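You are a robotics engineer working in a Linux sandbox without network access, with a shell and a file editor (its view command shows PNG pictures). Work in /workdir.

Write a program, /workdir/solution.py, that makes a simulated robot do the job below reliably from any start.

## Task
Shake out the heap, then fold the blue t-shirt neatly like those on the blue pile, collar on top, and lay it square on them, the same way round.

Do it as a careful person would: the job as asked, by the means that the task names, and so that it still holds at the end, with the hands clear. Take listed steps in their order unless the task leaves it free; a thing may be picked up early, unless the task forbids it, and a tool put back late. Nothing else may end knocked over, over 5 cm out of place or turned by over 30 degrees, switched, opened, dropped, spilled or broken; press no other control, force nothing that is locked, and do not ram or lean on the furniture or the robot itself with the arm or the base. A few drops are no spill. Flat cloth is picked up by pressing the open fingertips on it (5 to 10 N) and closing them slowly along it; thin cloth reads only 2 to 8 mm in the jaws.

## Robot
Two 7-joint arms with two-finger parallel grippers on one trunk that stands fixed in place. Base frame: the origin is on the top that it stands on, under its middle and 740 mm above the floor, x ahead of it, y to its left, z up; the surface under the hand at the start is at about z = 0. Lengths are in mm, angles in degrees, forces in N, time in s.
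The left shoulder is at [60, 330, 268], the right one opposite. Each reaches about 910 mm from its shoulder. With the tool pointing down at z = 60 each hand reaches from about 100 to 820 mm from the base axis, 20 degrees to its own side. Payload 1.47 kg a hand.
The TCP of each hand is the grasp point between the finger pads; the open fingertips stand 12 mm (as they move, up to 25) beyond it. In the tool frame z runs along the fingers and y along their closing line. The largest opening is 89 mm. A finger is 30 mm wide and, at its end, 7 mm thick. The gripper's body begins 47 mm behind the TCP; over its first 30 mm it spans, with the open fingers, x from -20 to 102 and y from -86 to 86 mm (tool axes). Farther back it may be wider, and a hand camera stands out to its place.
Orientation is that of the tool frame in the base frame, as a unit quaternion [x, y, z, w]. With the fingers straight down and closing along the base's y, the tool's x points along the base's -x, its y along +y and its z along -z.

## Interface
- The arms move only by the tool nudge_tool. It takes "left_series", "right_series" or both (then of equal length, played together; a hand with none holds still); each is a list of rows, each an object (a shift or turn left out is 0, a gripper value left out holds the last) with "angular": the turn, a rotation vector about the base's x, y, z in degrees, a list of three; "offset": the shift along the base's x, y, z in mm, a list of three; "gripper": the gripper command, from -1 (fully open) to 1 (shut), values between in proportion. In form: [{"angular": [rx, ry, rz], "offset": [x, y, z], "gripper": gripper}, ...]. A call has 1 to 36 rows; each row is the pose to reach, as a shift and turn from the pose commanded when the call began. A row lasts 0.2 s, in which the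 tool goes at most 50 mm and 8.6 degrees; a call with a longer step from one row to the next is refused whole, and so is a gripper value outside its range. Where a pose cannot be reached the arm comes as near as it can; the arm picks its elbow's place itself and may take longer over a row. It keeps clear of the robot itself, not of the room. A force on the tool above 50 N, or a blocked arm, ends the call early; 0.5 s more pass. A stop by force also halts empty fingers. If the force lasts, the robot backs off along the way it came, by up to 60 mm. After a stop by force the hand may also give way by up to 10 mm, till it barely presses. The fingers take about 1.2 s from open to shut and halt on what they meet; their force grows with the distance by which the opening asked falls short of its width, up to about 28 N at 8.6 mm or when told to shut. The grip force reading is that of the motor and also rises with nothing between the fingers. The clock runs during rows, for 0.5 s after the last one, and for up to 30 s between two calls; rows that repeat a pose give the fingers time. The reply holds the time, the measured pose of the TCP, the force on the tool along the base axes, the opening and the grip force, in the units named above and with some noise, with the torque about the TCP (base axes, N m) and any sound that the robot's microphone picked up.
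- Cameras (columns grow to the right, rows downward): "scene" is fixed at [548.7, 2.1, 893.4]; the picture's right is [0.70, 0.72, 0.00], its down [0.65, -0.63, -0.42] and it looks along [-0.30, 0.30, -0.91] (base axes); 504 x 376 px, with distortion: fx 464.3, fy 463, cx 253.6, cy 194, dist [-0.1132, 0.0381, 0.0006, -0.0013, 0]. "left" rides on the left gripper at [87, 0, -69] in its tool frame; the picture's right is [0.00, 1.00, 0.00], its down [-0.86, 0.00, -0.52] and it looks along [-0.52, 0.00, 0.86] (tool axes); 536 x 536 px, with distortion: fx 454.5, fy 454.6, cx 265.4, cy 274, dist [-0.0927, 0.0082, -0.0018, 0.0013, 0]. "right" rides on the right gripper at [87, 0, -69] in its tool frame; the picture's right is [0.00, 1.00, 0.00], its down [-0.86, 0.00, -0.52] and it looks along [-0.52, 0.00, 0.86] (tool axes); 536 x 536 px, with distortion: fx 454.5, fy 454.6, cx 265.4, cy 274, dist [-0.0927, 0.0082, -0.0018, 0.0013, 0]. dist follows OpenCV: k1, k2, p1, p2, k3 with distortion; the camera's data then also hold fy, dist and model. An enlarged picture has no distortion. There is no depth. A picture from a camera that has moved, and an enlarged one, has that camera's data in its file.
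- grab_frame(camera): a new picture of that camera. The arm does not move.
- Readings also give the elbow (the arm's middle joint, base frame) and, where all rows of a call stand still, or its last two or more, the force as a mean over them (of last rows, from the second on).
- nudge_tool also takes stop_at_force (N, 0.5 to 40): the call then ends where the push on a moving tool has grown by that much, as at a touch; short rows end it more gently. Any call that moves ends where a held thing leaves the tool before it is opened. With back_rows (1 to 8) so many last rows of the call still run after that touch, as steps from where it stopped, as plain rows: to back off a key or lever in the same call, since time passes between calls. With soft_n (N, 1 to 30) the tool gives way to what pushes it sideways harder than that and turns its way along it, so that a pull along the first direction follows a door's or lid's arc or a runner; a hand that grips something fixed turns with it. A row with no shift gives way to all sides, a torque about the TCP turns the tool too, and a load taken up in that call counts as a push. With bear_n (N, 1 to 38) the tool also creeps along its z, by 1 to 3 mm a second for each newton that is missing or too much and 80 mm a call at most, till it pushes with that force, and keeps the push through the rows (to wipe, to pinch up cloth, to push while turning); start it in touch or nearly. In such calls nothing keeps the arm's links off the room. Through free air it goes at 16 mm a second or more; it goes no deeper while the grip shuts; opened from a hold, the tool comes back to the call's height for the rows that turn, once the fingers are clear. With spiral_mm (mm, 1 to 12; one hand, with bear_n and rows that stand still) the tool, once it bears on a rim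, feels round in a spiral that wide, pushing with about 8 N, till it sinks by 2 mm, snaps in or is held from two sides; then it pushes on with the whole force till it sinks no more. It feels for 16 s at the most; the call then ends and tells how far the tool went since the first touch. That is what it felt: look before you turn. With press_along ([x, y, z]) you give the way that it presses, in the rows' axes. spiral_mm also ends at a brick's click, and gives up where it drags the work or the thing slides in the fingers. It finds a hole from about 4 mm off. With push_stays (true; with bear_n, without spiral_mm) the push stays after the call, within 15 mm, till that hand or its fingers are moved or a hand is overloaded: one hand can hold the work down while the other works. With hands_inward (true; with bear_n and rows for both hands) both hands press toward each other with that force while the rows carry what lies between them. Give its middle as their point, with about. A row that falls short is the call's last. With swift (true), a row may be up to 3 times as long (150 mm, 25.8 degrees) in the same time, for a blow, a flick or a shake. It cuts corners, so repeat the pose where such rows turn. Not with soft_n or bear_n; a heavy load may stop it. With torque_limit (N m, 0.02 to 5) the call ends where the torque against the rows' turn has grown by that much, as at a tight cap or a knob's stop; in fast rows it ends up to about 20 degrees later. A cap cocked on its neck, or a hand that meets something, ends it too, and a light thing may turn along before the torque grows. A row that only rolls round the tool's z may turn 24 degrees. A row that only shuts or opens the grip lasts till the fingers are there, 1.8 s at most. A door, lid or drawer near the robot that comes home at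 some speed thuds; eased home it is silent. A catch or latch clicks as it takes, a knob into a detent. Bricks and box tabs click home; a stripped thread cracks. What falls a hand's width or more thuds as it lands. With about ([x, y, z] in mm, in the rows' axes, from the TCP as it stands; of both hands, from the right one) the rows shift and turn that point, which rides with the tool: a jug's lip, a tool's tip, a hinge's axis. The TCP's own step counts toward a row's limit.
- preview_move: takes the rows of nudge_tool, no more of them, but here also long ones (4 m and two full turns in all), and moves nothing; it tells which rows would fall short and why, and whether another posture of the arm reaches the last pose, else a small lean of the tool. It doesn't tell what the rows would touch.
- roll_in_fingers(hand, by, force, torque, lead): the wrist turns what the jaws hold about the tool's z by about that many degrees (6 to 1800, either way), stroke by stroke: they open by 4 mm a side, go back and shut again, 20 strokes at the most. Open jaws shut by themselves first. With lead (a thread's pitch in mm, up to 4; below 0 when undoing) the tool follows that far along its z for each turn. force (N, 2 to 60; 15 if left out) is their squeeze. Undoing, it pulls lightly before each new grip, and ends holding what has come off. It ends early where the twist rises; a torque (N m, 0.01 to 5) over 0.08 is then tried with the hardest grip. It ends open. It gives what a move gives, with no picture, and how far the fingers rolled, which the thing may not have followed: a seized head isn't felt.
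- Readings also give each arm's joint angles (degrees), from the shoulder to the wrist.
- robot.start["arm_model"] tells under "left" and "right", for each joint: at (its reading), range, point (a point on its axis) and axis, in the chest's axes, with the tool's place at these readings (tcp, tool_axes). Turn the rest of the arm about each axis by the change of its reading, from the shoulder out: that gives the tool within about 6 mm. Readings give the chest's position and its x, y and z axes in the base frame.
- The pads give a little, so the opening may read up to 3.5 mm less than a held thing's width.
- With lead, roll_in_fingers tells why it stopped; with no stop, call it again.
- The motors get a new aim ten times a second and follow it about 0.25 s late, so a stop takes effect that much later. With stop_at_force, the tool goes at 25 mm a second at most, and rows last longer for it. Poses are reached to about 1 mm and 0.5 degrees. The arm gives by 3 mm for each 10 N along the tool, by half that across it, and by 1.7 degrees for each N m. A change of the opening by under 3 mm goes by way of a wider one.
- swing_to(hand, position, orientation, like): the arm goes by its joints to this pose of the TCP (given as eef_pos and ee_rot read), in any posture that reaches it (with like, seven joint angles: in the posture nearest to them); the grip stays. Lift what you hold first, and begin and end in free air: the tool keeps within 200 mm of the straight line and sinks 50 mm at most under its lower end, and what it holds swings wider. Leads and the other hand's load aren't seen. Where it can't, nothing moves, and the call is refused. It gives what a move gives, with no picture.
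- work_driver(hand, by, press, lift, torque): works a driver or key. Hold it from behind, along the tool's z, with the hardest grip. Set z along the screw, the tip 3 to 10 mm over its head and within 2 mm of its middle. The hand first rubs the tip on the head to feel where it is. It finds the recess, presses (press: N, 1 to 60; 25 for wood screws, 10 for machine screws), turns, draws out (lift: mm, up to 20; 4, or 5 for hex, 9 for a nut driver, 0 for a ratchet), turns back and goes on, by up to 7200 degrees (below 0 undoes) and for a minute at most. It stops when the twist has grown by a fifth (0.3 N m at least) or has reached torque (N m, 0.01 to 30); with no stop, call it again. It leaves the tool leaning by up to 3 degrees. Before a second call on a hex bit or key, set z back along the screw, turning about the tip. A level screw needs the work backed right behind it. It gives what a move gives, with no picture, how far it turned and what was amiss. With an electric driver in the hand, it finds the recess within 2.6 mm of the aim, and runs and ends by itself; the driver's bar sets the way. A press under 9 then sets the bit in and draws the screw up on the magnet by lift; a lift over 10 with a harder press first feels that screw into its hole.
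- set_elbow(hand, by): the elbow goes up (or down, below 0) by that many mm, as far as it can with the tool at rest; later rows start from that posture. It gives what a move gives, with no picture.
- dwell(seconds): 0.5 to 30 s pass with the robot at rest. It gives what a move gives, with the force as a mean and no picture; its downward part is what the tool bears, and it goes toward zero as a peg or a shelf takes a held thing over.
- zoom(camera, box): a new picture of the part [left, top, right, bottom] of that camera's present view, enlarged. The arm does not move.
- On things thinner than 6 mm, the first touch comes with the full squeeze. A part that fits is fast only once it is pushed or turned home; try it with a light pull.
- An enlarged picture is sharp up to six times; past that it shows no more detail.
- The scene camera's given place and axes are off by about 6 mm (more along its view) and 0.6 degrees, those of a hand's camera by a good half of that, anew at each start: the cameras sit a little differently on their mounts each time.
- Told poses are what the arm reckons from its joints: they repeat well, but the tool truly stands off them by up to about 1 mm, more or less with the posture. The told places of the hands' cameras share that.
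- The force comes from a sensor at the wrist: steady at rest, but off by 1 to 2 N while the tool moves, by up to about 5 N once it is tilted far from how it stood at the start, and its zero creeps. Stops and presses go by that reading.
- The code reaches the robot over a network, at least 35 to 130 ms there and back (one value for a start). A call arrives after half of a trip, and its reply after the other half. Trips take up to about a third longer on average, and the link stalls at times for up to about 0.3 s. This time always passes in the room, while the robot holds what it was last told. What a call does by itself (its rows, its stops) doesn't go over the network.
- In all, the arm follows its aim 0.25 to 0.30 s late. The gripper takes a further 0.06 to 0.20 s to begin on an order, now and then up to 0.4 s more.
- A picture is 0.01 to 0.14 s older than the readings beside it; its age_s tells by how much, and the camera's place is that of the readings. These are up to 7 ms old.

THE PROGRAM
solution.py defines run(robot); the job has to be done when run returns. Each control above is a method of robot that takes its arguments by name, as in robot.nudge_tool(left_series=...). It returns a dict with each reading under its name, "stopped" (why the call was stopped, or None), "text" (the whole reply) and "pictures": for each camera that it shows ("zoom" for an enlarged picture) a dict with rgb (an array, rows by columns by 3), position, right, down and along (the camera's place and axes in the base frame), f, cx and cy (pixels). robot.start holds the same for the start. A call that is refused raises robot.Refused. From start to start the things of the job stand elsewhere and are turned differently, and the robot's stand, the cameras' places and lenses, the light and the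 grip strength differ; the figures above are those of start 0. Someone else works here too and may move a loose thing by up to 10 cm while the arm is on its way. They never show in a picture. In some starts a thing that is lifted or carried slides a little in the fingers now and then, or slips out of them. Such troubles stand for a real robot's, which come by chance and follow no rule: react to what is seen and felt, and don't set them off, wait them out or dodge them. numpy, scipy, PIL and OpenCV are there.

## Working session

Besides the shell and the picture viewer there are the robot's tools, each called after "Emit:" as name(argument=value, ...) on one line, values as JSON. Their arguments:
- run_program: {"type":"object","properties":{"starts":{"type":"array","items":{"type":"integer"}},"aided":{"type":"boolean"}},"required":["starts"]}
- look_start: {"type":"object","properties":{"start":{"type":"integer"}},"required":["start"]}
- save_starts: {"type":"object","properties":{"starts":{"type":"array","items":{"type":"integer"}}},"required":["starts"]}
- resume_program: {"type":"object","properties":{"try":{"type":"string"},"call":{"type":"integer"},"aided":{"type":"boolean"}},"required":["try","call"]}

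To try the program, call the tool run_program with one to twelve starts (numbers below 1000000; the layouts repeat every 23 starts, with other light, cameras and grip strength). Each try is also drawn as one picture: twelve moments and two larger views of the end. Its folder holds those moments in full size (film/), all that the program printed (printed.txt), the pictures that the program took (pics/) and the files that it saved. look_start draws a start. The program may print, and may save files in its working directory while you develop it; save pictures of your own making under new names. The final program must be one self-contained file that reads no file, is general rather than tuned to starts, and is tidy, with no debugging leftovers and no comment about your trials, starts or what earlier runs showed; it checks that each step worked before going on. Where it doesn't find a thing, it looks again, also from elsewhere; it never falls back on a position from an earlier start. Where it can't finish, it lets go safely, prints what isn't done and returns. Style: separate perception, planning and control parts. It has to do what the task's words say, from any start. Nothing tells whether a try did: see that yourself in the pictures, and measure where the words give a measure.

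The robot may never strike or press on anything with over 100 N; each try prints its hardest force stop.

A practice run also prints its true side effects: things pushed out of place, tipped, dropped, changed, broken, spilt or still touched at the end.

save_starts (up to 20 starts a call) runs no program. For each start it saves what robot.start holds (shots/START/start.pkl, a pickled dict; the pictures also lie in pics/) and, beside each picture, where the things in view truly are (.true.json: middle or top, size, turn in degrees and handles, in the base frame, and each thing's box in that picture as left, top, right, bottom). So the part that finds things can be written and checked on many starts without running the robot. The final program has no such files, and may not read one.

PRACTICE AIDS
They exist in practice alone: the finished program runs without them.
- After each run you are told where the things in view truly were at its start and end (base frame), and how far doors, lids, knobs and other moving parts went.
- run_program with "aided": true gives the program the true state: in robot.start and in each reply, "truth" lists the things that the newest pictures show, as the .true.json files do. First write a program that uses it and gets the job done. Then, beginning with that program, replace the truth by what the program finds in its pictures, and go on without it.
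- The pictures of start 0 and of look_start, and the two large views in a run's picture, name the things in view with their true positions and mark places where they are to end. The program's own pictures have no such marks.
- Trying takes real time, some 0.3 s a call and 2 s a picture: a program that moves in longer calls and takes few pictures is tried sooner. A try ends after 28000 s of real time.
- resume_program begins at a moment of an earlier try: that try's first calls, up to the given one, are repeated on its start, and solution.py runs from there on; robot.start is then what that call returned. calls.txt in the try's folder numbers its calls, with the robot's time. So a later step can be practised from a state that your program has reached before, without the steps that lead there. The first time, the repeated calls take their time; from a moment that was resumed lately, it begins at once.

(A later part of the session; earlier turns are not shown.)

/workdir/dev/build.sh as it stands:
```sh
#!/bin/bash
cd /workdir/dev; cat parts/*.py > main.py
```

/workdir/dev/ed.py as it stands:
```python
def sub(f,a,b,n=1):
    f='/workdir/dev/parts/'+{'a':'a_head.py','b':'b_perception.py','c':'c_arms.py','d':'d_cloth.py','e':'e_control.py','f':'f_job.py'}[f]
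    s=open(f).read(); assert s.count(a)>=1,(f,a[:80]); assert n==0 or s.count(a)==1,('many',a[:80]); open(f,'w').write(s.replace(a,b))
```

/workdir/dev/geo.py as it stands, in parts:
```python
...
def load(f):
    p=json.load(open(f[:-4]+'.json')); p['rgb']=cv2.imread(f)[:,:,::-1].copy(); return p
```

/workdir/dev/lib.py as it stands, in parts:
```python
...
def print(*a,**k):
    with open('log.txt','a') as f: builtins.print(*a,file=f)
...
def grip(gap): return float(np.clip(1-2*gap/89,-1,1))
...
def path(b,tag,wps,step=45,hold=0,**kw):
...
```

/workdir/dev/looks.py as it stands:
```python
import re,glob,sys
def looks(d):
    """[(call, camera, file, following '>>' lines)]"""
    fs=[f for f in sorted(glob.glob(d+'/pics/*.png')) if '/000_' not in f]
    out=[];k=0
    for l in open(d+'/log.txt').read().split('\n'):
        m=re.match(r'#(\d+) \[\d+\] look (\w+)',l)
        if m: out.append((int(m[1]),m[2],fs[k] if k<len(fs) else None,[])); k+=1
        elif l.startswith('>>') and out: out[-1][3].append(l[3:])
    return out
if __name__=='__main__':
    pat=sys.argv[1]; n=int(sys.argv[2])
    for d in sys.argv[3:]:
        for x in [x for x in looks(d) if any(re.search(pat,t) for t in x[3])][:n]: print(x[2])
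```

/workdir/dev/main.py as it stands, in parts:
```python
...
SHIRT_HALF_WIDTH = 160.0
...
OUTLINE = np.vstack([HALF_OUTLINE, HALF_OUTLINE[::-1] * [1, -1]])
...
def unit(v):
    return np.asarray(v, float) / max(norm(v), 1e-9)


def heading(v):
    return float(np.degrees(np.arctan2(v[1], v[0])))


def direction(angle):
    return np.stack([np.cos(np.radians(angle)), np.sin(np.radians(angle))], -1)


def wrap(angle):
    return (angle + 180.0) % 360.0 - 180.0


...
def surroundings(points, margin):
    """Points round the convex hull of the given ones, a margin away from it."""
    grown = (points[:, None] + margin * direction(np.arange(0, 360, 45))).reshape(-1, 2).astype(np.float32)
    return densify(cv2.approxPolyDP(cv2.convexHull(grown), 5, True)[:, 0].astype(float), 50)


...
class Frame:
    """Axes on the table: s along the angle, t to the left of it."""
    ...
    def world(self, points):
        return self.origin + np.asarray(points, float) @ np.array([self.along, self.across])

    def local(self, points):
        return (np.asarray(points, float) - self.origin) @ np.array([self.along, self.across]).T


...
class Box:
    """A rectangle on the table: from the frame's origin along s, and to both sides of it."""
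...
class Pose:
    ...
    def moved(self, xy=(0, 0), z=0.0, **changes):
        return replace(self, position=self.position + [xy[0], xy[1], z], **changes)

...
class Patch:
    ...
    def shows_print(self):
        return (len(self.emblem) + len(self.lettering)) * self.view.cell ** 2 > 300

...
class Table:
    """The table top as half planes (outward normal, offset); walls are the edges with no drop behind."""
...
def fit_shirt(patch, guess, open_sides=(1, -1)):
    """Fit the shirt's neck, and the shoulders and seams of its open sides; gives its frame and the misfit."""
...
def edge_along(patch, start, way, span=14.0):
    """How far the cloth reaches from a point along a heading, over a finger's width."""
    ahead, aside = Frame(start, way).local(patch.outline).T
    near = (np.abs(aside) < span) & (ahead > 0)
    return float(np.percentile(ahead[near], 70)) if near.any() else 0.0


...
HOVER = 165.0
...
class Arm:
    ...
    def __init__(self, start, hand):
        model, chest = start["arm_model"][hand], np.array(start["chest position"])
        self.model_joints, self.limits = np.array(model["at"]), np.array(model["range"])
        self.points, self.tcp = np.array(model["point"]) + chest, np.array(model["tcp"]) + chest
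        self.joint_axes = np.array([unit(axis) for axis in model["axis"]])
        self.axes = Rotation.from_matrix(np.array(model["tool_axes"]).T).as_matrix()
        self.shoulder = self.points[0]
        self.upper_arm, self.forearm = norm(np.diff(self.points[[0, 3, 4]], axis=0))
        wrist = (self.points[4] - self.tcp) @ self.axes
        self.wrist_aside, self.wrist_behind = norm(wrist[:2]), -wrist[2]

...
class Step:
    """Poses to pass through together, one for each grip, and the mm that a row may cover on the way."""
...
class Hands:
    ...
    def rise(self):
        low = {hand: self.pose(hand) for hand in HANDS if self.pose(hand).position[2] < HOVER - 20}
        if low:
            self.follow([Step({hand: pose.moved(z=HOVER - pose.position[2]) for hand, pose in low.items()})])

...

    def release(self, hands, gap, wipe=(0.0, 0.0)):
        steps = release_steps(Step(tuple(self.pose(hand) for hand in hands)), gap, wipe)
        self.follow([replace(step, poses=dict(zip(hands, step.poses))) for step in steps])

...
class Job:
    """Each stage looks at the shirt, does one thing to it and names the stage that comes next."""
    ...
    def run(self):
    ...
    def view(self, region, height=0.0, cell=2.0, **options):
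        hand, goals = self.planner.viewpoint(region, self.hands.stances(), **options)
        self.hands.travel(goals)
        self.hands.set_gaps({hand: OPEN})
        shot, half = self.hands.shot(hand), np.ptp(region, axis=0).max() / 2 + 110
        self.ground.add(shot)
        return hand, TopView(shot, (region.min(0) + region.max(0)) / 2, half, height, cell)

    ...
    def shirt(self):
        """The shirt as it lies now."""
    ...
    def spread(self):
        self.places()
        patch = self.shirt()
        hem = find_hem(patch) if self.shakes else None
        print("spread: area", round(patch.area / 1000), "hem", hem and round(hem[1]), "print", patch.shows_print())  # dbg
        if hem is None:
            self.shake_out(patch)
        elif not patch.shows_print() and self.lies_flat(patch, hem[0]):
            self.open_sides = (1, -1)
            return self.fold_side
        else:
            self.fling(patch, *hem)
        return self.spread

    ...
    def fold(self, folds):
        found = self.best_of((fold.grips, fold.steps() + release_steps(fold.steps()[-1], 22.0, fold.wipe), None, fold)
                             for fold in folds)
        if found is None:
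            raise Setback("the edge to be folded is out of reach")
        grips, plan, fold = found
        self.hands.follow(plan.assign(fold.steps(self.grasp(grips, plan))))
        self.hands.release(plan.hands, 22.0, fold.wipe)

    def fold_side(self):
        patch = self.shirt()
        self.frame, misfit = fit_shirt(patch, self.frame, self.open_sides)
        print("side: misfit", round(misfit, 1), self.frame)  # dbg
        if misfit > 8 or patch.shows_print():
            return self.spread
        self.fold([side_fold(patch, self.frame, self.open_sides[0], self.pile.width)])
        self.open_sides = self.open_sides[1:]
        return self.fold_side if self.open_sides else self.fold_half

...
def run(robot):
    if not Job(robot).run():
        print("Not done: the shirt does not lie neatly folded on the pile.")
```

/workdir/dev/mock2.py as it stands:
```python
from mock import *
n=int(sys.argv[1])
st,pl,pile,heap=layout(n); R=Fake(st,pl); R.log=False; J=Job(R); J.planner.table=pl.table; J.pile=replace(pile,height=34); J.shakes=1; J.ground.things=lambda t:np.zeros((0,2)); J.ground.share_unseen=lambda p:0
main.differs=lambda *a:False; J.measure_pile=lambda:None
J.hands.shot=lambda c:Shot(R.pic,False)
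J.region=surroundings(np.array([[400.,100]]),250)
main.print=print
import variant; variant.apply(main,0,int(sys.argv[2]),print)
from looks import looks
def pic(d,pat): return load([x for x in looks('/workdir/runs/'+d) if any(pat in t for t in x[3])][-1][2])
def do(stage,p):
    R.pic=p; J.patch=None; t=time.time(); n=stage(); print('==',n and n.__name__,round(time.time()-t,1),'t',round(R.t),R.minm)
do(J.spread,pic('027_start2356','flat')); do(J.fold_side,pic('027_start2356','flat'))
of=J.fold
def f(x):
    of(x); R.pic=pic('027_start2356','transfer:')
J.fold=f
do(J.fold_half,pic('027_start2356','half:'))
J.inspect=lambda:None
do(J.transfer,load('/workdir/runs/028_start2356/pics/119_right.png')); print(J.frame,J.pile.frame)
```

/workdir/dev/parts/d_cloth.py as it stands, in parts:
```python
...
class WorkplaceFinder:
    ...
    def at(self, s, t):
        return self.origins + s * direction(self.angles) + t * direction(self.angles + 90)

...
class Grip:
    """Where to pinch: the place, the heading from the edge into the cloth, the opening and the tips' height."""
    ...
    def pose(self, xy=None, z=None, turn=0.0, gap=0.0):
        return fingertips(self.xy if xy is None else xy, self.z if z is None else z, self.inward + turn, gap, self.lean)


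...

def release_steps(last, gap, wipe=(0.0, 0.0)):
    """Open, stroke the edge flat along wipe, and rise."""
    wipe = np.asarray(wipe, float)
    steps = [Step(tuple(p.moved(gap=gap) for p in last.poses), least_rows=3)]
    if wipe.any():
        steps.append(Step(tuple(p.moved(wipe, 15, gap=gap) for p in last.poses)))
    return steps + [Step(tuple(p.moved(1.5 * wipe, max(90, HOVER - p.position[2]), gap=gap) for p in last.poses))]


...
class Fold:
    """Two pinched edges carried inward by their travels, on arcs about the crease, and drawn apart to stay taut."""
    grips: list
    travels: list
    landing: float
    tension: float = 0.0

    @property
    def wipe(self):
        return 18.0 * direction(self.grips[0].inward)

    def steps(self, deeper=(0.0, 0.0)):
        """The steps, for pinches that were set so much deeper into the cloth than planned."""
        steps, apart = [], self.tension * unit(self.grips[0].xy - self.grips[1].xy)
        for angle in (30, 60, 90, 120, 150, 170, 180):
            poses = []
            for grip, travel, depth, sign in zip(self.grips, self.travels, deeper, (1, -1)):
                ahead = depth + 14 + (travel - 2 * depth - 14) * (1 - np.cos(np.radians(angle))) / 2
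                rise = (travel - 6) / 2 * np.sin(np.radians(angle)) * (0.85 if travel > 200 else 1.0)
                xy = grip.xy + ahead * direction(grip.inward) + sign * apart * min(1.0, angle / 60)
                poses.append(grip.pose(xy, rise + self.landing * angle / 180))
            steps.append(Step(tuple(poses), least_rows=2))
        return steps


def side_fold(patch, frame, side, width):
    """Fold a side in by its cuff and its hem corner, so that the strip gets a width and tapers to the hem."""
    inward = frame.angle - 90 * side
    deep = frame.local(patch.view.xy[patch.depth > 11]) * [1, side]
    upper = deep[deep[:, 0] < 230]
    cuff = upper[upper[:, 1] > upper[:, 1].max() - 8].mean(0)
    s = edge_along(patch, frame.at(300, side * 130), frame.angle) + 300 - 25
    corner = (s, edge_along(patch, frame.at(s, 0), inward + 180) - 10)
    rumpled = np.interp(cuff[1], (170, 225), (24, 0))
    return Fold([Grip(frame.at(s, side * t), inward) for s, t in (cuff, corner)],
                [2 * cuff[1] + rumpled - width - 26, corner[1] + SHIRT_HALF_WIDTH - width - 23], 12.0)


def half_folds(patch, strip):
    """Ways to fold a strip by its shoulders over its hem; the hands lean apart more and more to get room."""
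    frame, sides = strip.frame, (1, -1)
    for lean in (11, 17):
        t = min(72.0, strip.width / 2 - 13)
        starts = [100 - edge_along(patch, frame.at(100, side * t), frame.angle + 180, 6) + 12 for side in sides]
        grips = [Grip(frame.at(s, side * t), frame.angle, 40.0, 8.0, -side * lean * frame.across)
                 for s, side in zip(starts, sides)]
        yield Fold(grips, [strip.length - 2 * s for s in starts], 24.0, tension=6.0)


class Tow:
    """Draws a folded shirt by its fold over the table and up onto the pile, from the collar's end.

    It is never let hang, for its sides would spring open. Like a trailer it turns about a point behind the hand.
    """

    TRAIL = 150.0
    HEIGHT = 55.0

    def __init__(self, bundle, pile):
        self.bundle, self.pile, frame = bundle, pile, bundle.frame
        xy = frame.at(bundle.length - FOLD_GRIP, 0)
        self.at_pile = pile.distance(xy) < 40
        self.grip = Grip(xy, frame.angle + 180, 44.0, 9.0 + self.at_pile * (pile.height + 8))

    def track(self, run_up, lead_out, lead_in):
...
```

```bash
cd /workdir/dev; python3 rep.py 035 215 half:,transfer:,inspect2,inspect
```

```text
2392 L0 variant 1 0 | S29 | S102 | S143 | flat 436 2.2 [0.41 0.92] | strip 437 167 167/167/166/163/159 | [-1] | [-7] | [-9] | bundle 214 167 out 11 emblem [158. -10.] 7016 | Setback: the cloth has been moved | bundle 221 170 out 10 emblem [165. -11.] 7236 | Setback: the cloth has been moved | bundle 221 170 out 10 emblem [165. -10.] 7128 | Setback: the cloth has been moved | bundle 220 169 out 10 emblem [164. -11.] 7136 | Setback: the cloth has been moved | bundle 221 170 out 11 emblem [165. -10.] 7192 | Setback: the cloth has been moved | Not done: the shirt does not lie neatly folded on the pile. | top ['43.0']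 t ['258.6'] 
2393 L1 variant 2 1 | S28 | S102 | S139 | flat 413 1.9 [0.95 1.07] | strip 424 158 161/160/157/153/146 | [-4] | [-2] | [-6] | p1.9/3.8 | bundle 241 204 out 6 emblem [124. -1.] 7540 | inspect: box 233 199 -0.5 s -1.0 27.0 t -29.0 11.0 emblem [132.  -7.] 7250 | inspect: box 234 200 0.5 s -2.0 26.0 t -31.0 10.0 emblem [129. -11.] 7173 | top ['81.0'] t ['225.1'] 
2394 L2 variant 0 0 | S28 | S97 | S146 | flat 445 2.2 [0.98 1.03] | strip 437 175 175/174/174/173/164 | bundle 210 181 out 6 emblem [109. 1.] 7076 | inspect: box 226 179 2.5 s -16.0 -2.0 t -5.0 2.0 emblem [121.   7.] 6599 | inspect: box 226 181 2.0 s -16.0 -3.0 t -7.0 4.0 emblem [120.   7.] 6581 | top ['80.0'] t ['206.0'] 
2396 L4 variant 2 0 | S28 | S48 | S102 | S146 | flat 424 2.4 [0.99 1.07] | strip 435 181 183/182/179/179/174 | bundle 217 199 out 3 emblem [119. 3.] 6536 | inspect: box 228 194 4.0 s 0.0 18.0 t -14.0 9.0 emblem [122.   5.] 6597 | inspect: box 228 194 3.5 s 0.0 19.0 t -14.0 10.0 emblem [122.   5.] 6685 | top ['86.0'] t ['250.8'] 
2398 L6 variant 1 0 | S28 | S90 | S137 | flat 434 3.2 [0.21 0.55] | strip 438 160 165/161/159/157/149 | [1] | p3.6/1.5 | bundle 428 166 out 8 emblem 0 0 | p0.0 | Setback: the arms have no free way to the next step | Setback: the arms have no free way to the next step | Setback: the arms have no free way to the next step | Setback: the arms have no free way to the next step | Setback: the arms have no free way to the next step | Not done: the shirt does not lie neatly folded on the pile. | top ['43.0'] t ['225.1'] 
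2399 L7 variant 2 1 | S28 | S102 | S147 | flat 433 1.2 [1. 1.12] | strip 440 174 175/174/172/170/160 | bundle 243 185 out 3 emblem [123. -3.] 7468 | inspect: box 244 186 -0.5 s -9.0 23.0 t 1.0 11.0 emblem [121.   2.] 7052 | inspect: box 244 187 -0.5 s -8.0 23.0 t 0.0 12.0 emblem [121.   3.] 7148 | top ['90.0'] t ['248.3'] 
2400 L8 variant 0 0 | S29 | S98 | S142 | flat 435 1.8 [0.28 0.77] | strip 444 170 171/171/169/168/161 | [-3] | [4] | bundle 241 172 out 15 emblem [119. -8.] 6664 | inspect: box 237 171 0.0 s -6.0 18.0 t -1.0 7.0 emblem [126.  -4.] 6592 | inspect: box 236 172 0.0 s -5.0 18.0 t -2.0 8.0 emblem [125.  -3.] 6831 | top ['80.0'] t ['208.7'] 
2401 L9 variant 1 1 | S28 | S52 | S98 | S149 | flat 432 1.9 [1.19 1.07] | p3.3/0.4 | strip 440 159 164/160/159/156/149 | [1] | [-2] | [2] | bundle 431 163 out 7 emblem 0 0 | inspect: box 364 167 -2.5 s -96.0 64.0 t 3.0 7.0 emblem 0 0 | inspect: box 363 167 -3.0 s -97.0 64.0 t 2.0 8.0 emblem 0 0 | top ['80.0'] t ['256.3'] PILE MOVED
2402 L10 variant 2 0 | S28 | p1.6/3.6 | S94 | S145 | flat 431 3.0 [0.9 1.06] | strip 436 173 175/172/173/168/161 | bundle 243 185 out 3 emblem [126. 11.] 6960 | inspect: box 239 190 0.0 s -9.0 7.0 t -1.0 12.0 emblem [112.  23.] 7938 | inspect: box 241 192 -0.5 s -11.0 7.0 t 1.0 15.0 emblem [111.  28.] 7549 | top ['79.0'] t ['236.7'] PILE MOVED
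2403 L11 variant 0 1 | S28 | S47 | S93 | S143 | flat 435 3.9 [0.44 1.11] | strip 438 168 174/169/167/163/154 | bundle 242 193 out 23 emblem [127. -7.] 7020 | inspect: box 240 195 5.5 s -13.0 35.0 t -34.0 7.0 emblem [129. -25.] 6460 | inspect: box 240 194 5.0 s -14.0 34.0 t -33.0 9.0 emblem [126. -24.] 6926 | top ['78.0'] t ['231.9'] 
2407 L15 variant 1 1 | S28 | p1.6/1.6 | S88 | S143 | flat 432 1.7 [0.32 1.12] | strip 438 163 167/165/164/158/150 | [-7] | [-7] | [-7] | [-17] | [-11] | Setback: the edge to be folded is out of reach | strip 223 168 167/167/168/0/0 | [-81] | [-74] | [-15] | Setback: the edge to be folded is out of reach | strip 223 169 168/167/170/0/0 | [-80] | [-74] | [-18] | Setback: the edge to be folded is out of reach | strip 223 169 168/166/170/0/0 | [-80] | [-74] | [-18] | Setback: the edge to be folded is out of reach | strip 223 169 166/167/168/0/0 | [-80] | [-74] | [-17] | Setback: the edge to be folded is out of reach | strip 222 169 168/166/170/0/0 | [-80] | [-74] | [-18] | Setback: the edge to be folded is out of reach | Not done: the shirt does not lie neatly folded on the pile. | top ['39.0'] t ['171.2'] 
2409 L17 variant 0 1 | S28 | S52 | S96 | S144 | flat 436 2.8 [0.59 1.08] | strip 448 166 171/166/163/164/154 | [-1] | bundle 217 173 out 4 emblem [115. 3.] 6828 | inspect: box 217 179 -0.5 s 4.0 6.0 t 3.0 7.0 emblem [135.  13.] 6311 | inspect: box 218 182 -1.0 s 4.0 7.0 t 3.0 8.0 emblem [134.  15.] 6478 | top ['76.0'] t ['223.2'] 
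```

View /workdir/view/a.png

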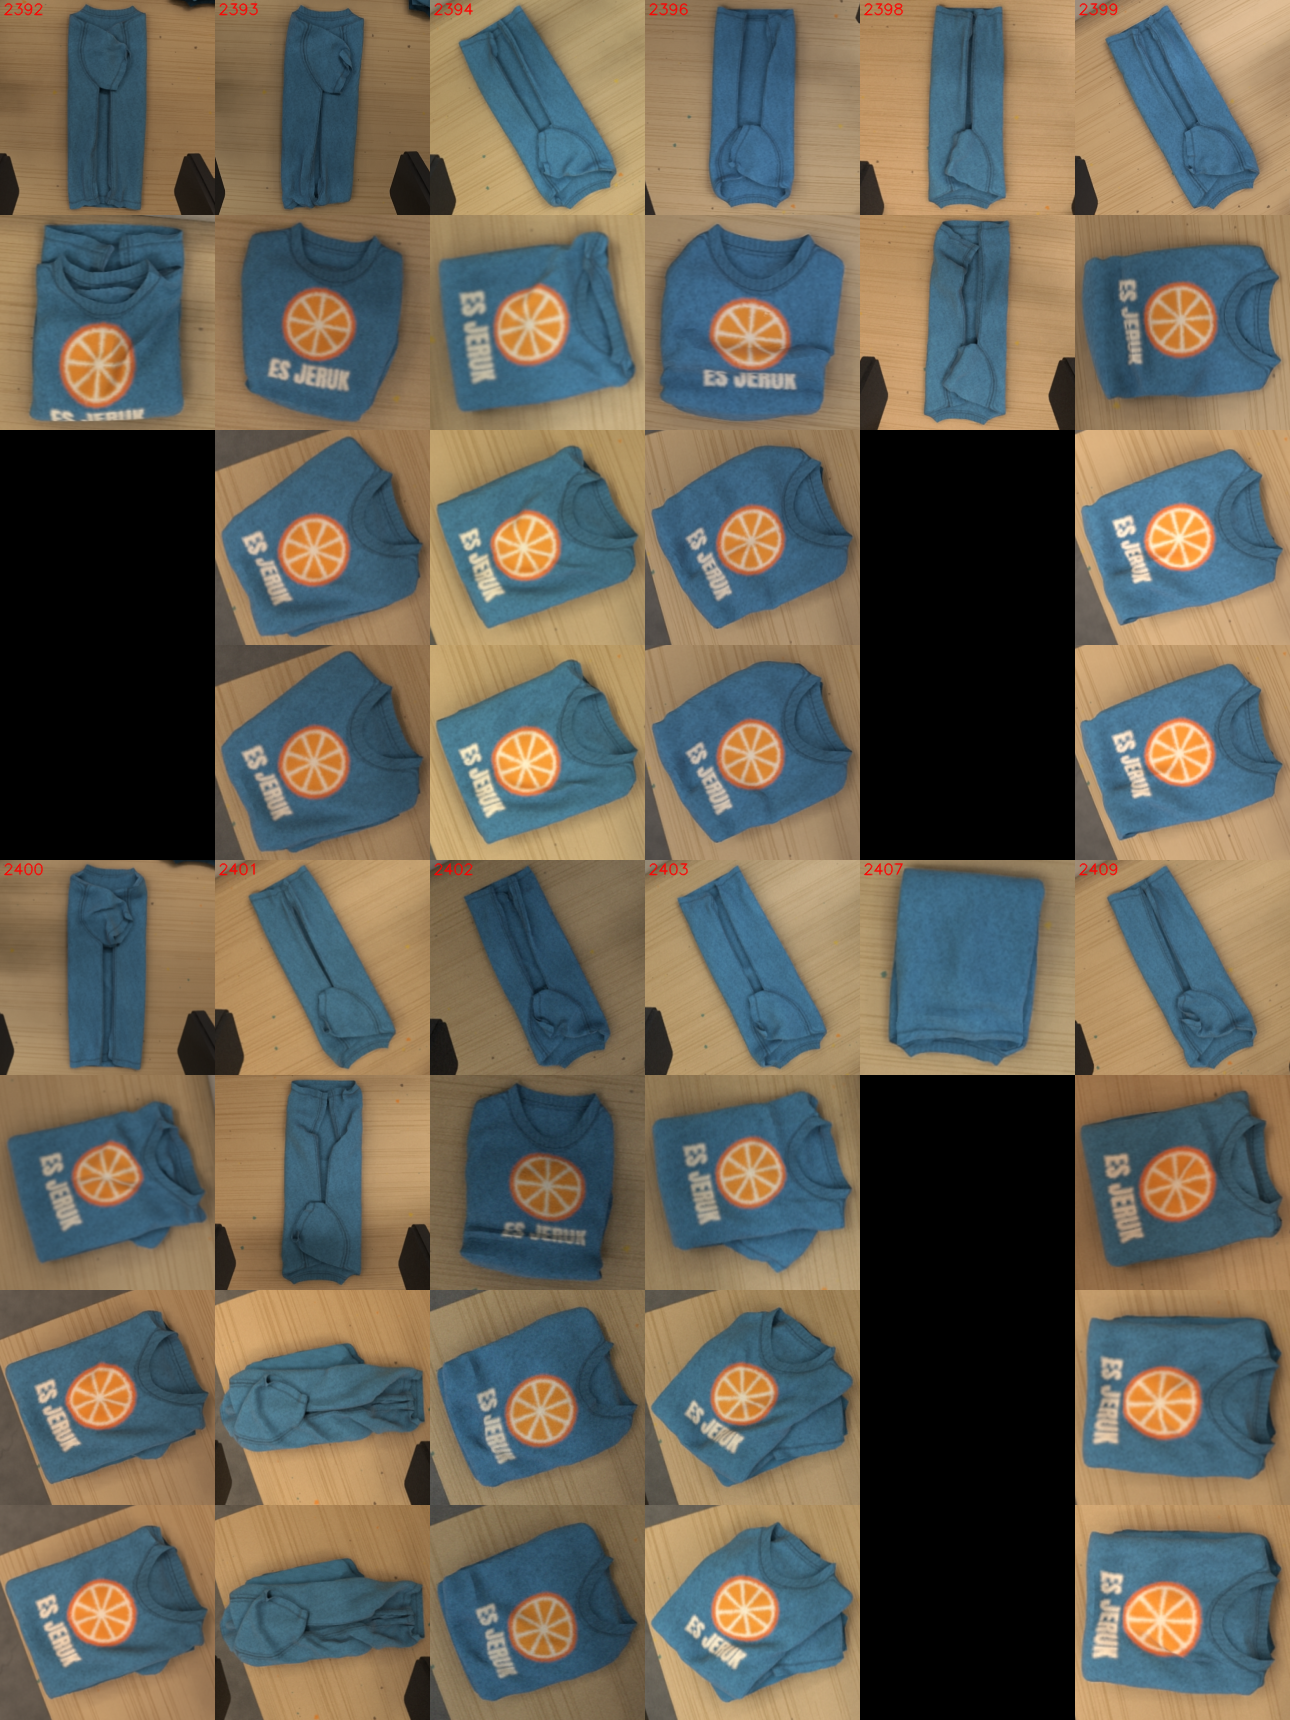

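```bash
cd /workdir/dev; python3 rep.py 035 300 flat >/dev/null; cp ../view/a.png ../view/b.png; cat looks.py; ls ../runs/035_start2399/film ../runs/035_start2399/pics | head -60
```

```text
import re,glob,sys
def looks(d):
    """[(call, camera, file, following '>>' lines)]"""
    fs=[f for f in sorted(glob.glob(d+'/pics/*.png')) if '/000_' not in f]
    out=[];k=0
    for l in open(d+'/log.txt').read().split('\n'):
        m=re.match(r'#(\d+) \[\d+\] look (\w+)',l)
        if m: out.append((int(m[1]),m[2],fs[k] if k<len(fs) else None,[])); k+=1
        elif l.startswith('>>') and out: out[-1][3].append(l[3:])
    return out
if __name__=='__main__':
    pat=sys.argv[1]; n=int(sys.argv[2])
    for d in sys.argv[3:]:
        for x in [x for x in looks(d) if any(re.search(pat,t) for t in x[3])][:n]: print(x[2])
../runs/035_start2399/film:
00_0s.png
01_14s.png
02_35s.png
03_51s.png
04_71s.png
05_91s.png
06_111s.png
07_131s.png
08_156s.png
09_176s.png
10_210s.png
11_248s.png

../runs/035_start2399/pics:
000_left.json
000_left.png
000_right.json
000_right.png
000_scene.json
000_scene.png
001_scene.json
001_scene.png
002_left.json
002_left.png
003_right.json
003_right.png
005_left.json
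005_left.png
008_left.json
008_left.png
010_right.json
010_right.png
013_right.json
013_right.png
015_left.json
015_left.png
018_left.json
018_left.png
021_left.json
021_left.png
026_left.json
026_left.png
027_right.json
027_right.png
042_left.json
042_left.png
047_left.json
047_left.png
048_right.json
048_right.png
060_right.json
060_right.png
066_left.json
066_left.png
067_right.json
067_right.png
078_left.json
078_left.png
084_left.json
```

View /workdir/view/b.png

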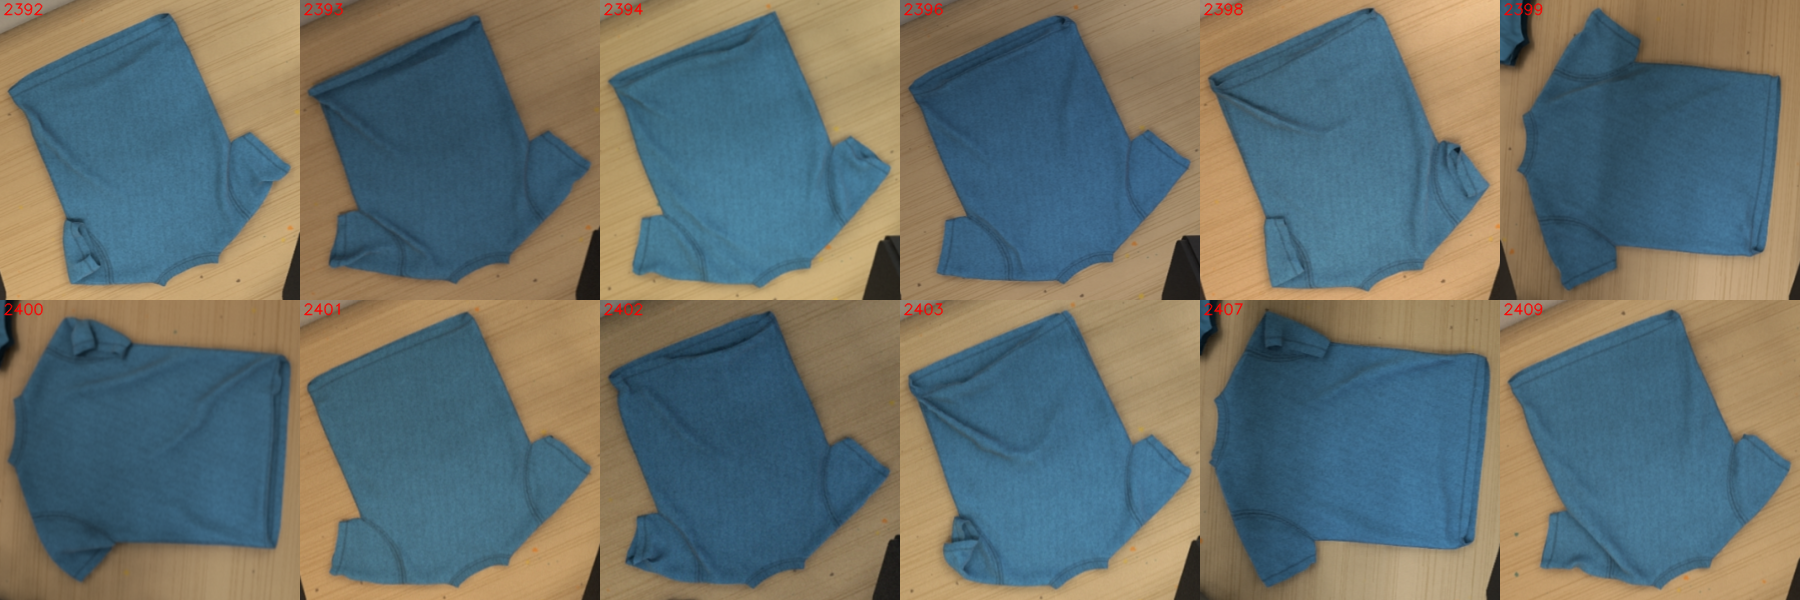

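View /workdir/runs/035_start2399/film.png

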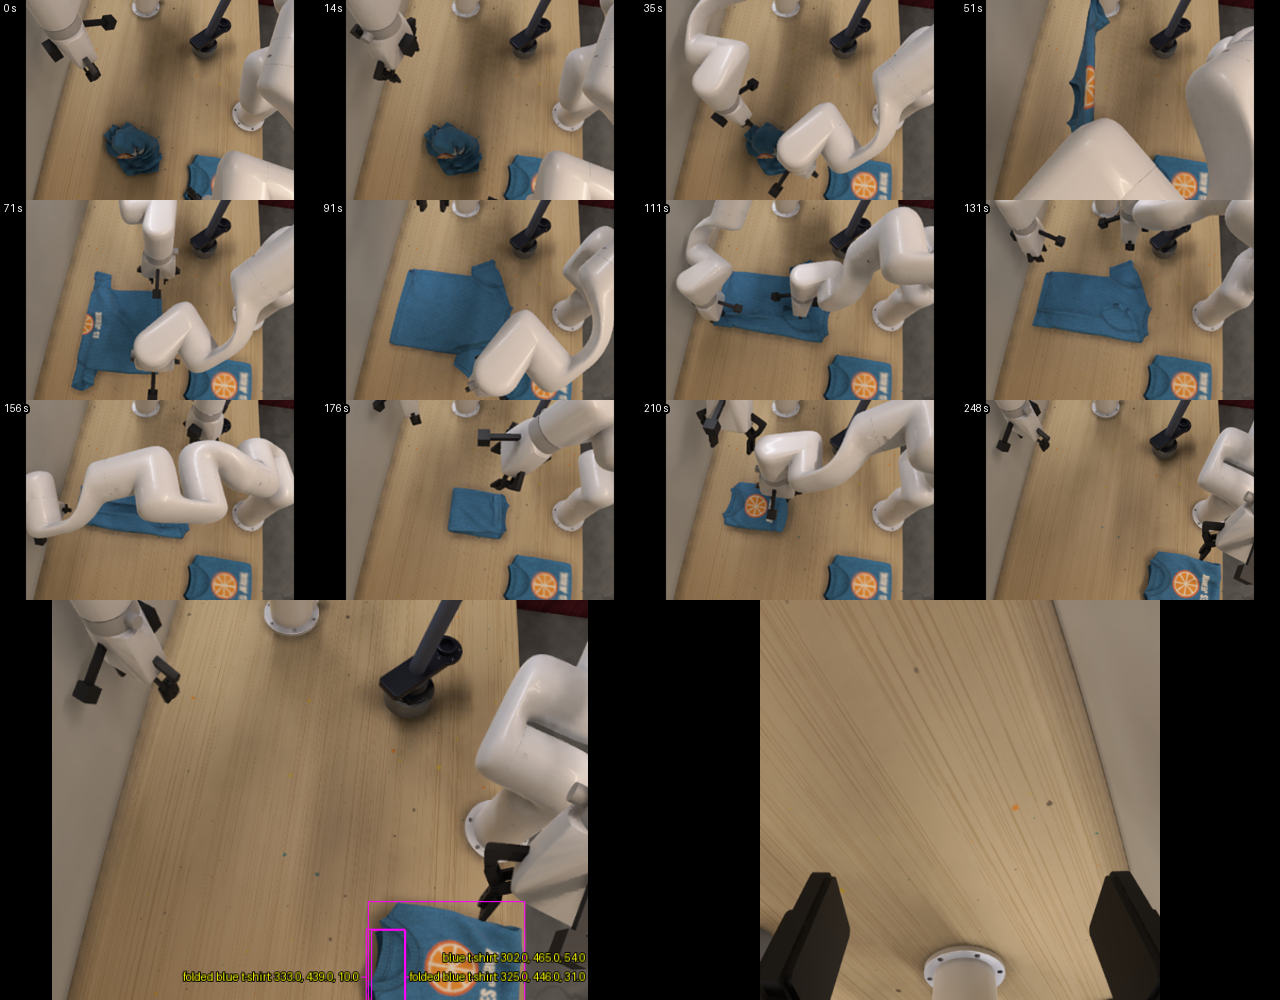

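```bash
cd /workdir/dev; cat exp.py; cat e4.py | head -40; grep -n "flat?" -B4 -A22 ../runs/035_start2403/log.txt | cut -c1-220 | head -60; nproc
```

```text
from main import *
import main,re,glob
def job_from(robot,src,log):
    """A Job as it stood in an earlier try."""
    T=open(f'/workdir/runs/{src}/log.txt').read()
    J=Job(robot)
    E=eval(re.findall(r'>> table (\[.*\])',T)[-1]); E=[(direction(a),o) for a,o in E]
    J.planner.table=Table(E,[e for e in E if abs(wrap(heading(e[0])+45))<5] or [E[0]])
    x,y,a,l,w,h=map(float,re.findall(r'>> pile \[\s*(\S+)\s+(\S+)\] (\S+) (\S+) (\S+) (\S+)',T)[0])
    J.pile=Box(Frame(np.array([x,y])-l/2*direction(a),a),l,w,h)
    m=re.findall(r'>> side: .*array\(\[\s*(\S+)\s*,\s*(\S+?)\s*\]\), angle=np.float64\((\S+)\)\)',T)[-1]
    J.frame=Frame(np.array([float(m[0]),float(m[1])]),float(m[2])); J.shakes=J.flings=1
    J.region=densify(Box(J.frame,225,190).corners(50),50)
    return J
def watch(J,xy,frm,z=230,lean=42,dist=330):
    """Put the right hand where its camera looks at xy from the heading frm."""
    p=Pose(lifted(np.array(xy)+dist*direction(frm),z),frm+180,OPEN,lean*direction(frm+180))
    s=J.planner.arms['right'].posture(p)
    if s is None: print('no watch'); return
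    J.hands.set_gaps({'right':OPEN}); J.hands.travel({'right':s})
from exp import *
SRC='027_start2356'
def go(J):
    H=J.hands; P=J.pile.frame; top=J.pile.height
    for s in (85,45):
        at=lambda z,gap:(fingertips(P.at(s,0),z,P.angle+90,gap),)
        plan=J.planner.plan([Step(at(140,0)),Step(at(top,0)),Step(at(top,OPEN))],H.stances(),[('left',)])
        H.set_gaps({'left':0}); H.travel({'left':plan.stances[0]})
        H.follow(plan.assign([Step(at(top+50,0))])); H.follow(plan.assign([Step(at(top,0),10)]),stop_at_force=2)
        z=H.pose('left').position[2]-(at(0,0)[0].position[2]); print('contact',z)
        H.follow(plan.assign([Step(at(z,g)) for g in np.linspace(0,OPEN,10)[1:]]+[Step(at(z,OPEN),least_rows=2)]))
        H.follow(plan.assign([Step(at(150,OPEN))]))
        J.inspect()
78-#57 [783] t=106.4 nudge 1  l[374, 107, 555] g88.8 F1 r[332, -230, 239] g29.9 F0 
79-#58 [785] look left
80-   T {'centre': [382.0, 73.0, 4.0], 'corners': [[416.0, 299.0, 10.0], [134.0, -6.0, 7.0], [435.0, -190.0, 16.0], [644.0, 13.0, 15.0]], 'top_z': 30.0, 'own_corners': [[635.0, 16.0, 18.0], [442.0, -183.0, 16.0], [134.0,
81->> spread: area 143 hem 296 print False
82:>>   flat? length 435 misfit 3.9 sleeves [0.44 1.11] Frame(origin=array([246.94939105, 220.11153482]), angle=np.float64(-47.463793594202116))
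83->> side: misfit 3.9 Frame(origin=array([246.94939105, 220.11153482]), angle=np.float64(-47.463793594202116))
84->>   plan ('left', 'right') (0, 180) 18
85-#59 [787] t=108.6 nudge 1  l[374, 107, 555] g34.0 F1 r[332, -230, 239] g34.0 F0 
86-#60 [789] t=110.0 swing   l[374, 107, 555] g34.0 F0 r[282, -143, 239] g34.0 F0 r dq1 [39, -36, 0, 147, 0, 69, -20] 
87-#61 [791] t=111.6 swing   l[461, 268, 169] g34.0 F0 r[282, -143, 239] g34.0 F0 l dq1 [9, -7, 0, 135, 0, 52, -38] 
88-#62 [794] t=114.2 swing   l[461, 268, 169] g34.0 F0 r[632, 18, 169] g34.0 F0 r dq4 [46, 47, -26, 60, 19, 75, -109] 
89-#63 [795] look left
90-#64 [797] look right
91-#65 [808] t=116.0 nudge 4  l[461, 268, 30] g34.0 F1 r[632, 20, 30] g34.0 F1 
92-#66 [863] t=118.4 nudge 9 ['bear_n'] l[462, 267, 29] g3.9 F6 r[632, 20, 26] g4.4 F6 
93->> pinch {'left': 3.9, 'right': 4.4}
94-#67 [933] t=121.9 nudge 14  l[318, 138, 34] g3.9 F2 r[552, -53, 32] g3.9 F1 
95-#68 [967] t=124.3 nudge 7  l[297, 120, 163] g22.1 F1 r[531, -71, 163] g21.6 F0 
96-#69 [972] t=126.4 swing   l[364, 66, 556] g22.1 F0 r[532, -71, 164] g21.6 F0 l dq1 [42, -28, 0, 100, 0, 76, 0] 
97-#70 [974] t=128.7 swing   l[364, 66, 556] g22.1 F0 r[130, 64, 240] g21.6 F0 r dq1 [78, -13, 1, 129, 0, 64, -112] 
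98-#71 [976] t=130.3 nudge 1  l[364, 65, 556] g88.8 F0 r[130, 64, 240] g21.6 F0 
99-#72 [977] look left
100-   T {'centre': [368.0, 57.0, 6.0], 'corners': [[315.0, 263.0, 9.0], [140.0, -8.0, 8.0], [447.0, -185.0, 16.0], [606.0, -36.0, 12.0]], 'top_z': 39.0, 'own_corners': [[539.0, -64.0, 4.0], [453.0, -177.0, 16.0], [140.0
101->> side: misfit 2.3 Frame(origin=array([252.3184517, 218.0500679]), angle=np.float64(-44.837091343421434))
102->>   plan ('left', 'right') (180, 0) 15
103-#73 [980] t=133.2 nudge 1  l[364, 65, 556] g34.0 F0 r[130, 64, 240] g33.6 F0 
104-#74 [982] t=134.9 swing   l[364, 65, 555] g34.0 F0 r[436, -175, 168] g33.6 F1 r dq1 [38, -7, -16, 135, -2, 52, -110] 
2
```

```bash
cd /workdir/dev; cp -r parts parts_v35; cat > variant.py <<'EOF'
import numpy as np
class Stop(BaseException): pass
def apply(m,run,start,log):
    m.Job.ROUNDS=14
EOF
python3 - <<'EOF'
from ed import sub
sub('d','''def release_steps(last, gap, wipe=(0.0, 0.0)):
    """Open, stroke the edge flat along wipe, and rise."""
    wipe = np.asarray(wipe, float)
    steps = [Step(tuple(p.moved(gap=gap) for p in last.poses), least_rows=3)]
    if wipe.any():
        steps.append(Step(tuple(p.moved(wipe, 15, gap=gap) for p in last.poses)))
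    return steps + [Step(tuple(p.moved(1.5 * wipe, max(90, HOVER - p.position[2]), gap=gap) for p in last.poses))]
''','''def release_steps(last, gap, wipes=()):
    """Open, stroke the edges flat along the wipes, and rise."""
    pairs = list(itertools.zip_longest(last.poses, wipes, fillvalue=np.zeros(2)))
    steps = [Step(tuple(p.moved(gap=gap) for p in last.poses), least_rows=3)]
    if wipes:
        steps.append(Step(tuple(p.moved(wipe, 15, gap=gap) for p, wipe in pairs)))
    return steps + [Step(tuple(p.moved(1.5 * wipe, max(90, HOVER - p.position[2]), gap=gap) for p, wipe in pairs))]
''')
sub('d','''    """Two pinched edges carried''','''    """Pinched edges carried''')
sub('d','''    def wipe(self):
        return 18.0 * direction(self.grips[0].inward)
''','''    def wipes(self):
        return [18.0 * direction(grip.inward) for grip in self.grips]
''')
sub('d','unit(self.grips[0].xy - self.grips[1].xy)','unit(self.grips[0].xy - self.grips[-1].xy)')
s=open('parts/d_cloth.py').read()
a=s.index('def side_fold('); b=s.index('def half_folds')
s=s[:a]+'''def sleeve_folds(patch, frame):
    """Ways to fold the sleeves that lie out in along the side seams: both at once, or one of them."""
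    grips, travels = [], []
    for side in (1, -1):
        deep = frame.local(patch.view.xy[patch.depth > 11]) * [1, side]
        upper = deep[deep[:, 0] < 230]
        s, t = upper[upper[:, 1] > upper[:, 1].max() - 8].mean(0)
        if t > SHIRT_HALF_WIDTH + 22:
            grips.append(Grip(frame.at(s, side * t), frame.angle - 90 * side))
            travels.append(2 * (t - SHIRT_HALF_WIDTH) - 16 + np.interp(t, (180, 225), (20, 0)))
    print("sleeves", [frame.local(g.xy).round().tolist() for g in grips])  # dbg
    return [Fold(grips, travels, 12.0)] * (len(grips) == 2) + [Fold([g], [way], 12.0) for g, way in zip(grips, travels)]


def side_fold(patch, frame, side, width):
    """Fold a side in by its shoulder and its hem corner, so that the strip gets a width and tapers to the hem."""
    inward = frame.angle - 90 * side
    hem = edge_along(patch, frame.at(300, side * 130), frame.angle) + 300
    shoulder, corner = [(s, edge_along(patch, frame.at(s, 0), inward + 180) - 10) for s in (110, hem - 25)]
    return Fold([Grip(frame.at(s, side * t), inward) for s, t in (shoulder, corner)],
                [2 * shoulder[1] - width - 16, corner[1] + SHIRT_HALF_WIDTH - width - 19], 12.0)


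'''+s[b:]
s=s.replace('''frame.angle + 180, 6) + 12 for side in sides]''','''frame.angle + 180, 6) + 14 for side in sides]''').replace('frame.angle, 40.0, 8.0, -side','frame.angle, 44.0, 8.0, -side').replace('HEIGHT = 55.0','HEIGHT = 35.0')
open('parts/d_cloth.py','w').write(s)
sub('e','''    def release(self, hands, gap, wipe=(0.0, 0.0)):
        steps = release_steps(Step(tuple(self.pose(hand) for hand in hands)), gap, wipe)''','''    def release(self, hands, gap, wipes=()):
        steps = release_steps(Step(tuple(self.pose(hand) for hand in hands)), gap, wipes)''')
sub('f','22.0, fold.wipe), None','22.0, fold.wipes), None')
sub('f','22.0, fold.wipe)\n','22.0, fold.wipes)\n')
sub('f','''            self.open_sides = (1, -1)
            return self.fold_side
''','''            self.open_sides = (1, -1)
            return self.fold_sleeves
''')
sub('f','''    def fold_side(self):
        patch = self.shirt()
        self.frame, misfit = fit_shirt(patch, self.frame, self.open_sides)
        print("side: misfit", round(misfit, 1), self.frame)  # dbg
        if misfit > 8 or patch.shows_print():
            return self.spread
        self.fold(''','''    def fold_sleeves(self):
        patch = self.shirt()
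        self.frame, misfit = fit_shirt(patch, self.frame, self.open_sides)
        if misfit > 8 or patch.shows_print():
            return self.spread
        folds = sleeve_folds(patch, self.frame)
        if not folds:
            return self.fold_side
        self.fold(folds)
        return self.fold_sleeves

    def fold_side(self):
        patch = self.shirt()
        self.frame, misfit = fit_shirt(patch, self.frame, self.open_sides)
        print("side: misfit", round(misfit, 1), self.frame)  # dbg
        if misfit > 8 or patch.shows_print():
            return self.spread
        self.fold(''')
EOF
./build.sh; sed -i "s/do(J.fold_side,pic('027_start2356','flat'))/do(J.fold_sleeves,pic('027_start2356','flat')); do(J.fold_side,pic('027_start2356','flat'))/" mock2.py; python3 mock2.py 10 0 | head -20; cat e2.py | head -30; cat ../runs/033*/log.txt | head -8 | cut -c1-200; ls ../runs | tail -30 | tr '\n' ' '; ls ../shots
```

```text
places 0 [([243.0, 275.0], np.float64(322.5), 23), ([566.0, -25.0], np.float64(157.5), 1), ([223.0, 237.0], np.float64(315.0), 8)] [0, 0]
spread: area 141 hem 314 print False
  flat? length 439 misfit 3.2 sleeves [0.2  0.94] Frame(origin=array([239.16131677, 241.19951396]), angle=np.float64(-50.61925919050532))
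== fold_sleeves 2.2 t 6 999
sleeves [[118.0, -222.0]]
  plan ('left',) (180,) 26
pinch {'left': 4}
== fold_sleeves 0.4 t 18 25.8902602458476
side: misfit 3.2 Frame(origin=array([239.12146677, 241.26654212]), angle=np.float64(-50.63477854288601))
  plan ('left', 'right') (0, 180) 30
pinch {'left': 4, 'right': 4}
== fold_side 0.5 t 35 12.41199182998588
half: strip 444 179 out 4 [(60, 89, 92), (130, 90, 89), (200, 90, 89), (300, 88, 89), (400, 86, 89)]
  plan ('left', 'right') (0, 0) 17
pinch {'left': 4, 'right': 4}
== transfer 0.6 t 55 12.41199182998588
transfer: bundle 221 187 out 4 emblem [124.  -5.] 6332
  plan ('left',) (0,) 62
pinch {'left': 4}
  contact 0
from exp import *
SP=6
SRC='027_start2356'
def half(J):
    patch=J.shirt(); strip=fit_box(patch,J.frame.angle); frame=strip.frame
    print('strip',strip)
    def options():
        for t,lean in((72,10),):
            starts=[100-edge_along(patch,frame.at(100,side*t),frame.angle+180,6)+8 for side in(1,-1)]
            print(starts)
            grips=[Grip(frame.at(s,side*t),frame.angle,gap=30.0,z=7.0,lean=-side*lean*frame.across) for s,side in zip(starts,(1,-1))]
            steps=fold_steps(grips,[strip.length-2*s for s in starts],24.0)
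            steps=[Step(tuple(p.moved(side*SP*min(1,(i+1)/2)*frame.across) for p,side in zip(st.poses,(1,-1))),least_rows=2) for i,st in enumerate(steps)]
            release=release_steps(steps[-1],25.0,15*frame.along)
            yield grips,steps+release,None,(steps,release)
    grips,plan,(steps,release)=J.best_of(options())
    J.grasp(grips,plan)
    J.hands.follow(plan.assign(steps[:3]))
    J.hands.follow(plan.assign(steps[3:]))
    J.hands.follow(plan.assign(release))
    J.frame=Frame(frame.at(strip.length+10,0),frame.angle+180)
    J.region=densify(Box(J.frame,225,strip.width).corners(50),50)
    b=fit_box(J.shirt(),J.frame.angle); print('bundle',b)
def go(J):
    J.region=densify(Box(J.frame,445,190).corners(40),50)
    half(J)
   T {'centre': [349.0, 466.0, 56.0], 'corners': [[339.0, 597.0, 63.0], [227.0, 463.0, 43.0], [360.0, 335.0, 71.0], [483.0, 457.0, 51.0]], 'top_z': 84.0, 'own_corners': [[405.0, 425.0, 50.0], [390.0, 
   P ([356.0, 461.0, 31.0], -134.0)
#1 [103] t=207.8 nudge 1  l[319, 444, 375] g0.0 F0 r[332, -230, 240] g88.8 F1 
#2 [105] t=209.8 swing   l[371, 443, 164] g0.0 F1 r[332, -230, 240] g88.8 F1 l dq1 [-18, -22, -1, 150, 0, 52, -63] 
#3 [105] t=210.8 nudge 2  l[371, 443, 112] g0.0 F1 r[332, -230, 240] g88.8 F1 
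#4 [113] t=213.3 nudge 5 ['stop_at_force'] l[372, 443, 77] g0.0 F1 r[332, -230, 240] g88.8 F1 J[-18.3, -9.9, -1.8, 156.1, -0.6, 33.8, -63.5][19.7, -36.9, 0.4, 147.3, 0.2, 69.6, -0.9] ["stopped in row 
>> contact 52.941360134997865
#5 [129] t=216.9 nudge 11  l[372, 444, 65] g89.6 F2 r[332, -230, 240] g88.8 F0 
028_start2356 029_start2356 030_start2356 031_start2356 032_start2356 033_start2356 034_start2369 034_start2370 034_start2371 034_start2372 034_start2373 034_start2374 034_start2375 034_start2376 034_start2377 034_start2380 034_start2386 034_start2388 035_start2392 035_start2393 035_start2394 035_start2396 035_start2398 035_start2399 035_start2400 035_start2401 035_start2402 035_start2403 035_start2407 035_start2409 0
1
10
11
12
13
14
15
16
17
18
19
2
20
21
22
3
4
5
6
7
8
9
```

```bash
cd /workdir/dev; cat > variant.py <<'EOF'
import numpy as np,os,re,pickle
class Stop(BaseException): pass
def job_from(m,robot,src,start,call):
    from main import Job,Table,Box,Frame,direction,wrap,heading,surroundings,OUTLINE
    T=open(f'/workdir/runs/{src}/log.txt').read(); T=T[:T.index(f'#{call+1} ')] if f'#{call+1} ' in T else T
    st=pickle.load(open(f'/workdir/shots/{start%23}/start.pkl','rb'))
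    for k in('arm_model',):
        if k not in robot.start: robot.start[k]=st[k]
    robot.start['pictures']={**st['pictures'],**robot.start.get('pictures',{})}
    J=Job(robot)
    E=eval(re.findall(r'>> table (\[.*\])',T)[-1]); E=[(direction(a),o) for a,o in E]
    J.planner.table=Table(E,[e for e in E if abs(wrap(heading(e[0])+45))<5] or [E[0]])
    x,y,a,l,w,h=map(float,re.findall(r'>> pile \[\s*(\S+)\s+(\S+)\] (\S+) (\S+) (\S+) (\S+)',T)[-1])
    J.pile=Box(Frame(np.array([x,y])-l/2*direction(a),a),l,w,h)
    f=re.findall(r'>> +(?:side:|flat\?) .*array\(\[\s*(\S+)\s*,\s*(\S+?)\s*\]\), angle=np.float64\((\S+)\)\)',T)[-1]
    J.frame=Frame(np.array([float(f[0]),float(f[1])]),float(f[2])); J.shakes=J.flings=1; J.open_sides=(1,-1)
    J.region=surroundings(J.frame.world(OUTLINE),35)
    J.ground.things=lambda t:np.zeros((0,2)); J.ground.share_unseen=lambda p:0
    return J
def apply(m,run,start,log):
    m.Job.ROUNDS=16
    if os.path.exists('/workdir/dev/resume.py'):
        env={}; exec(open('/workdir/dev/resume.py').read(),env)
        def go(robot):
            J=job_from(m,robot,env['SRC'],start,env['CALL']); env['go'](J)
        m.run=go
    elif os.path.exists('/workdir/dev/vary.py'):
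        env={}; exec(open('/workdir/dev/vary.py').read(),env); env['vary'](m,start,log)
EOF
cat > resume.py <<'EOF'
from main import *
SRC='035_start2403'; CALL=58
def go(J):
    J.survey=J.fold_sleeves; J.run()
EOF
sed -n 55,60p ../runs/035_start2403/calls.txt
```

```text
55 103.4 s swing_to
56 104.8 s swing_to
57 106.4 s nudge_tool
58 106.5 s grab_frame
59 108.6 s nudge_tool
60 110.0 s swing_to
```

Emit:
resume_program(try="035_start2403", call=58, aided=true)

```text
start 2403: the program ran to its end; ended at 257 s after 82 calls; force stops 0; side effects: none; picture: runs/036_start2403/film.png
truly, at the start (base frame, mm): blue t-shirt middle [589.0, 242.0, 36.0], its own corners (two of the hem, then the upper outer ends) [[522.0, 285.0, 2.0], [589.0, 255.0, 2.0], [580.0, 139.0, 1.0], [587.0, 342.0, 1.0]], the middle of its top edge [652.0, 187.0, 5.0], 19% lying open; folded blue t-shirt middle [414.0, 518.0, 31.0], turned -127.0 degrees; folded blue t-shirt middle [430.0, 518.0, 10.0], turned -129.0 degrees
truly, at the end (base frame, mm): blue t-shirt middle [404.0, 522.0, 55.0], its own corners (two of the hem, then the upper outer ends) [[460.0, 475.0, 51.0], [453.0, 465.0, 45.0], [387.0, 494.0, 67.0], [434.0, 519.0, 60.0]], the middle of its top edge [491.0, 444.0, 43.0], 27% lying open; folded blue t-shirt middle [414.0, 518.0, 31.0], turned -127.0 degrees; folded blue t-shirt middle [430.0, 518.0, 10.0], turned -129.0 degrees
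```

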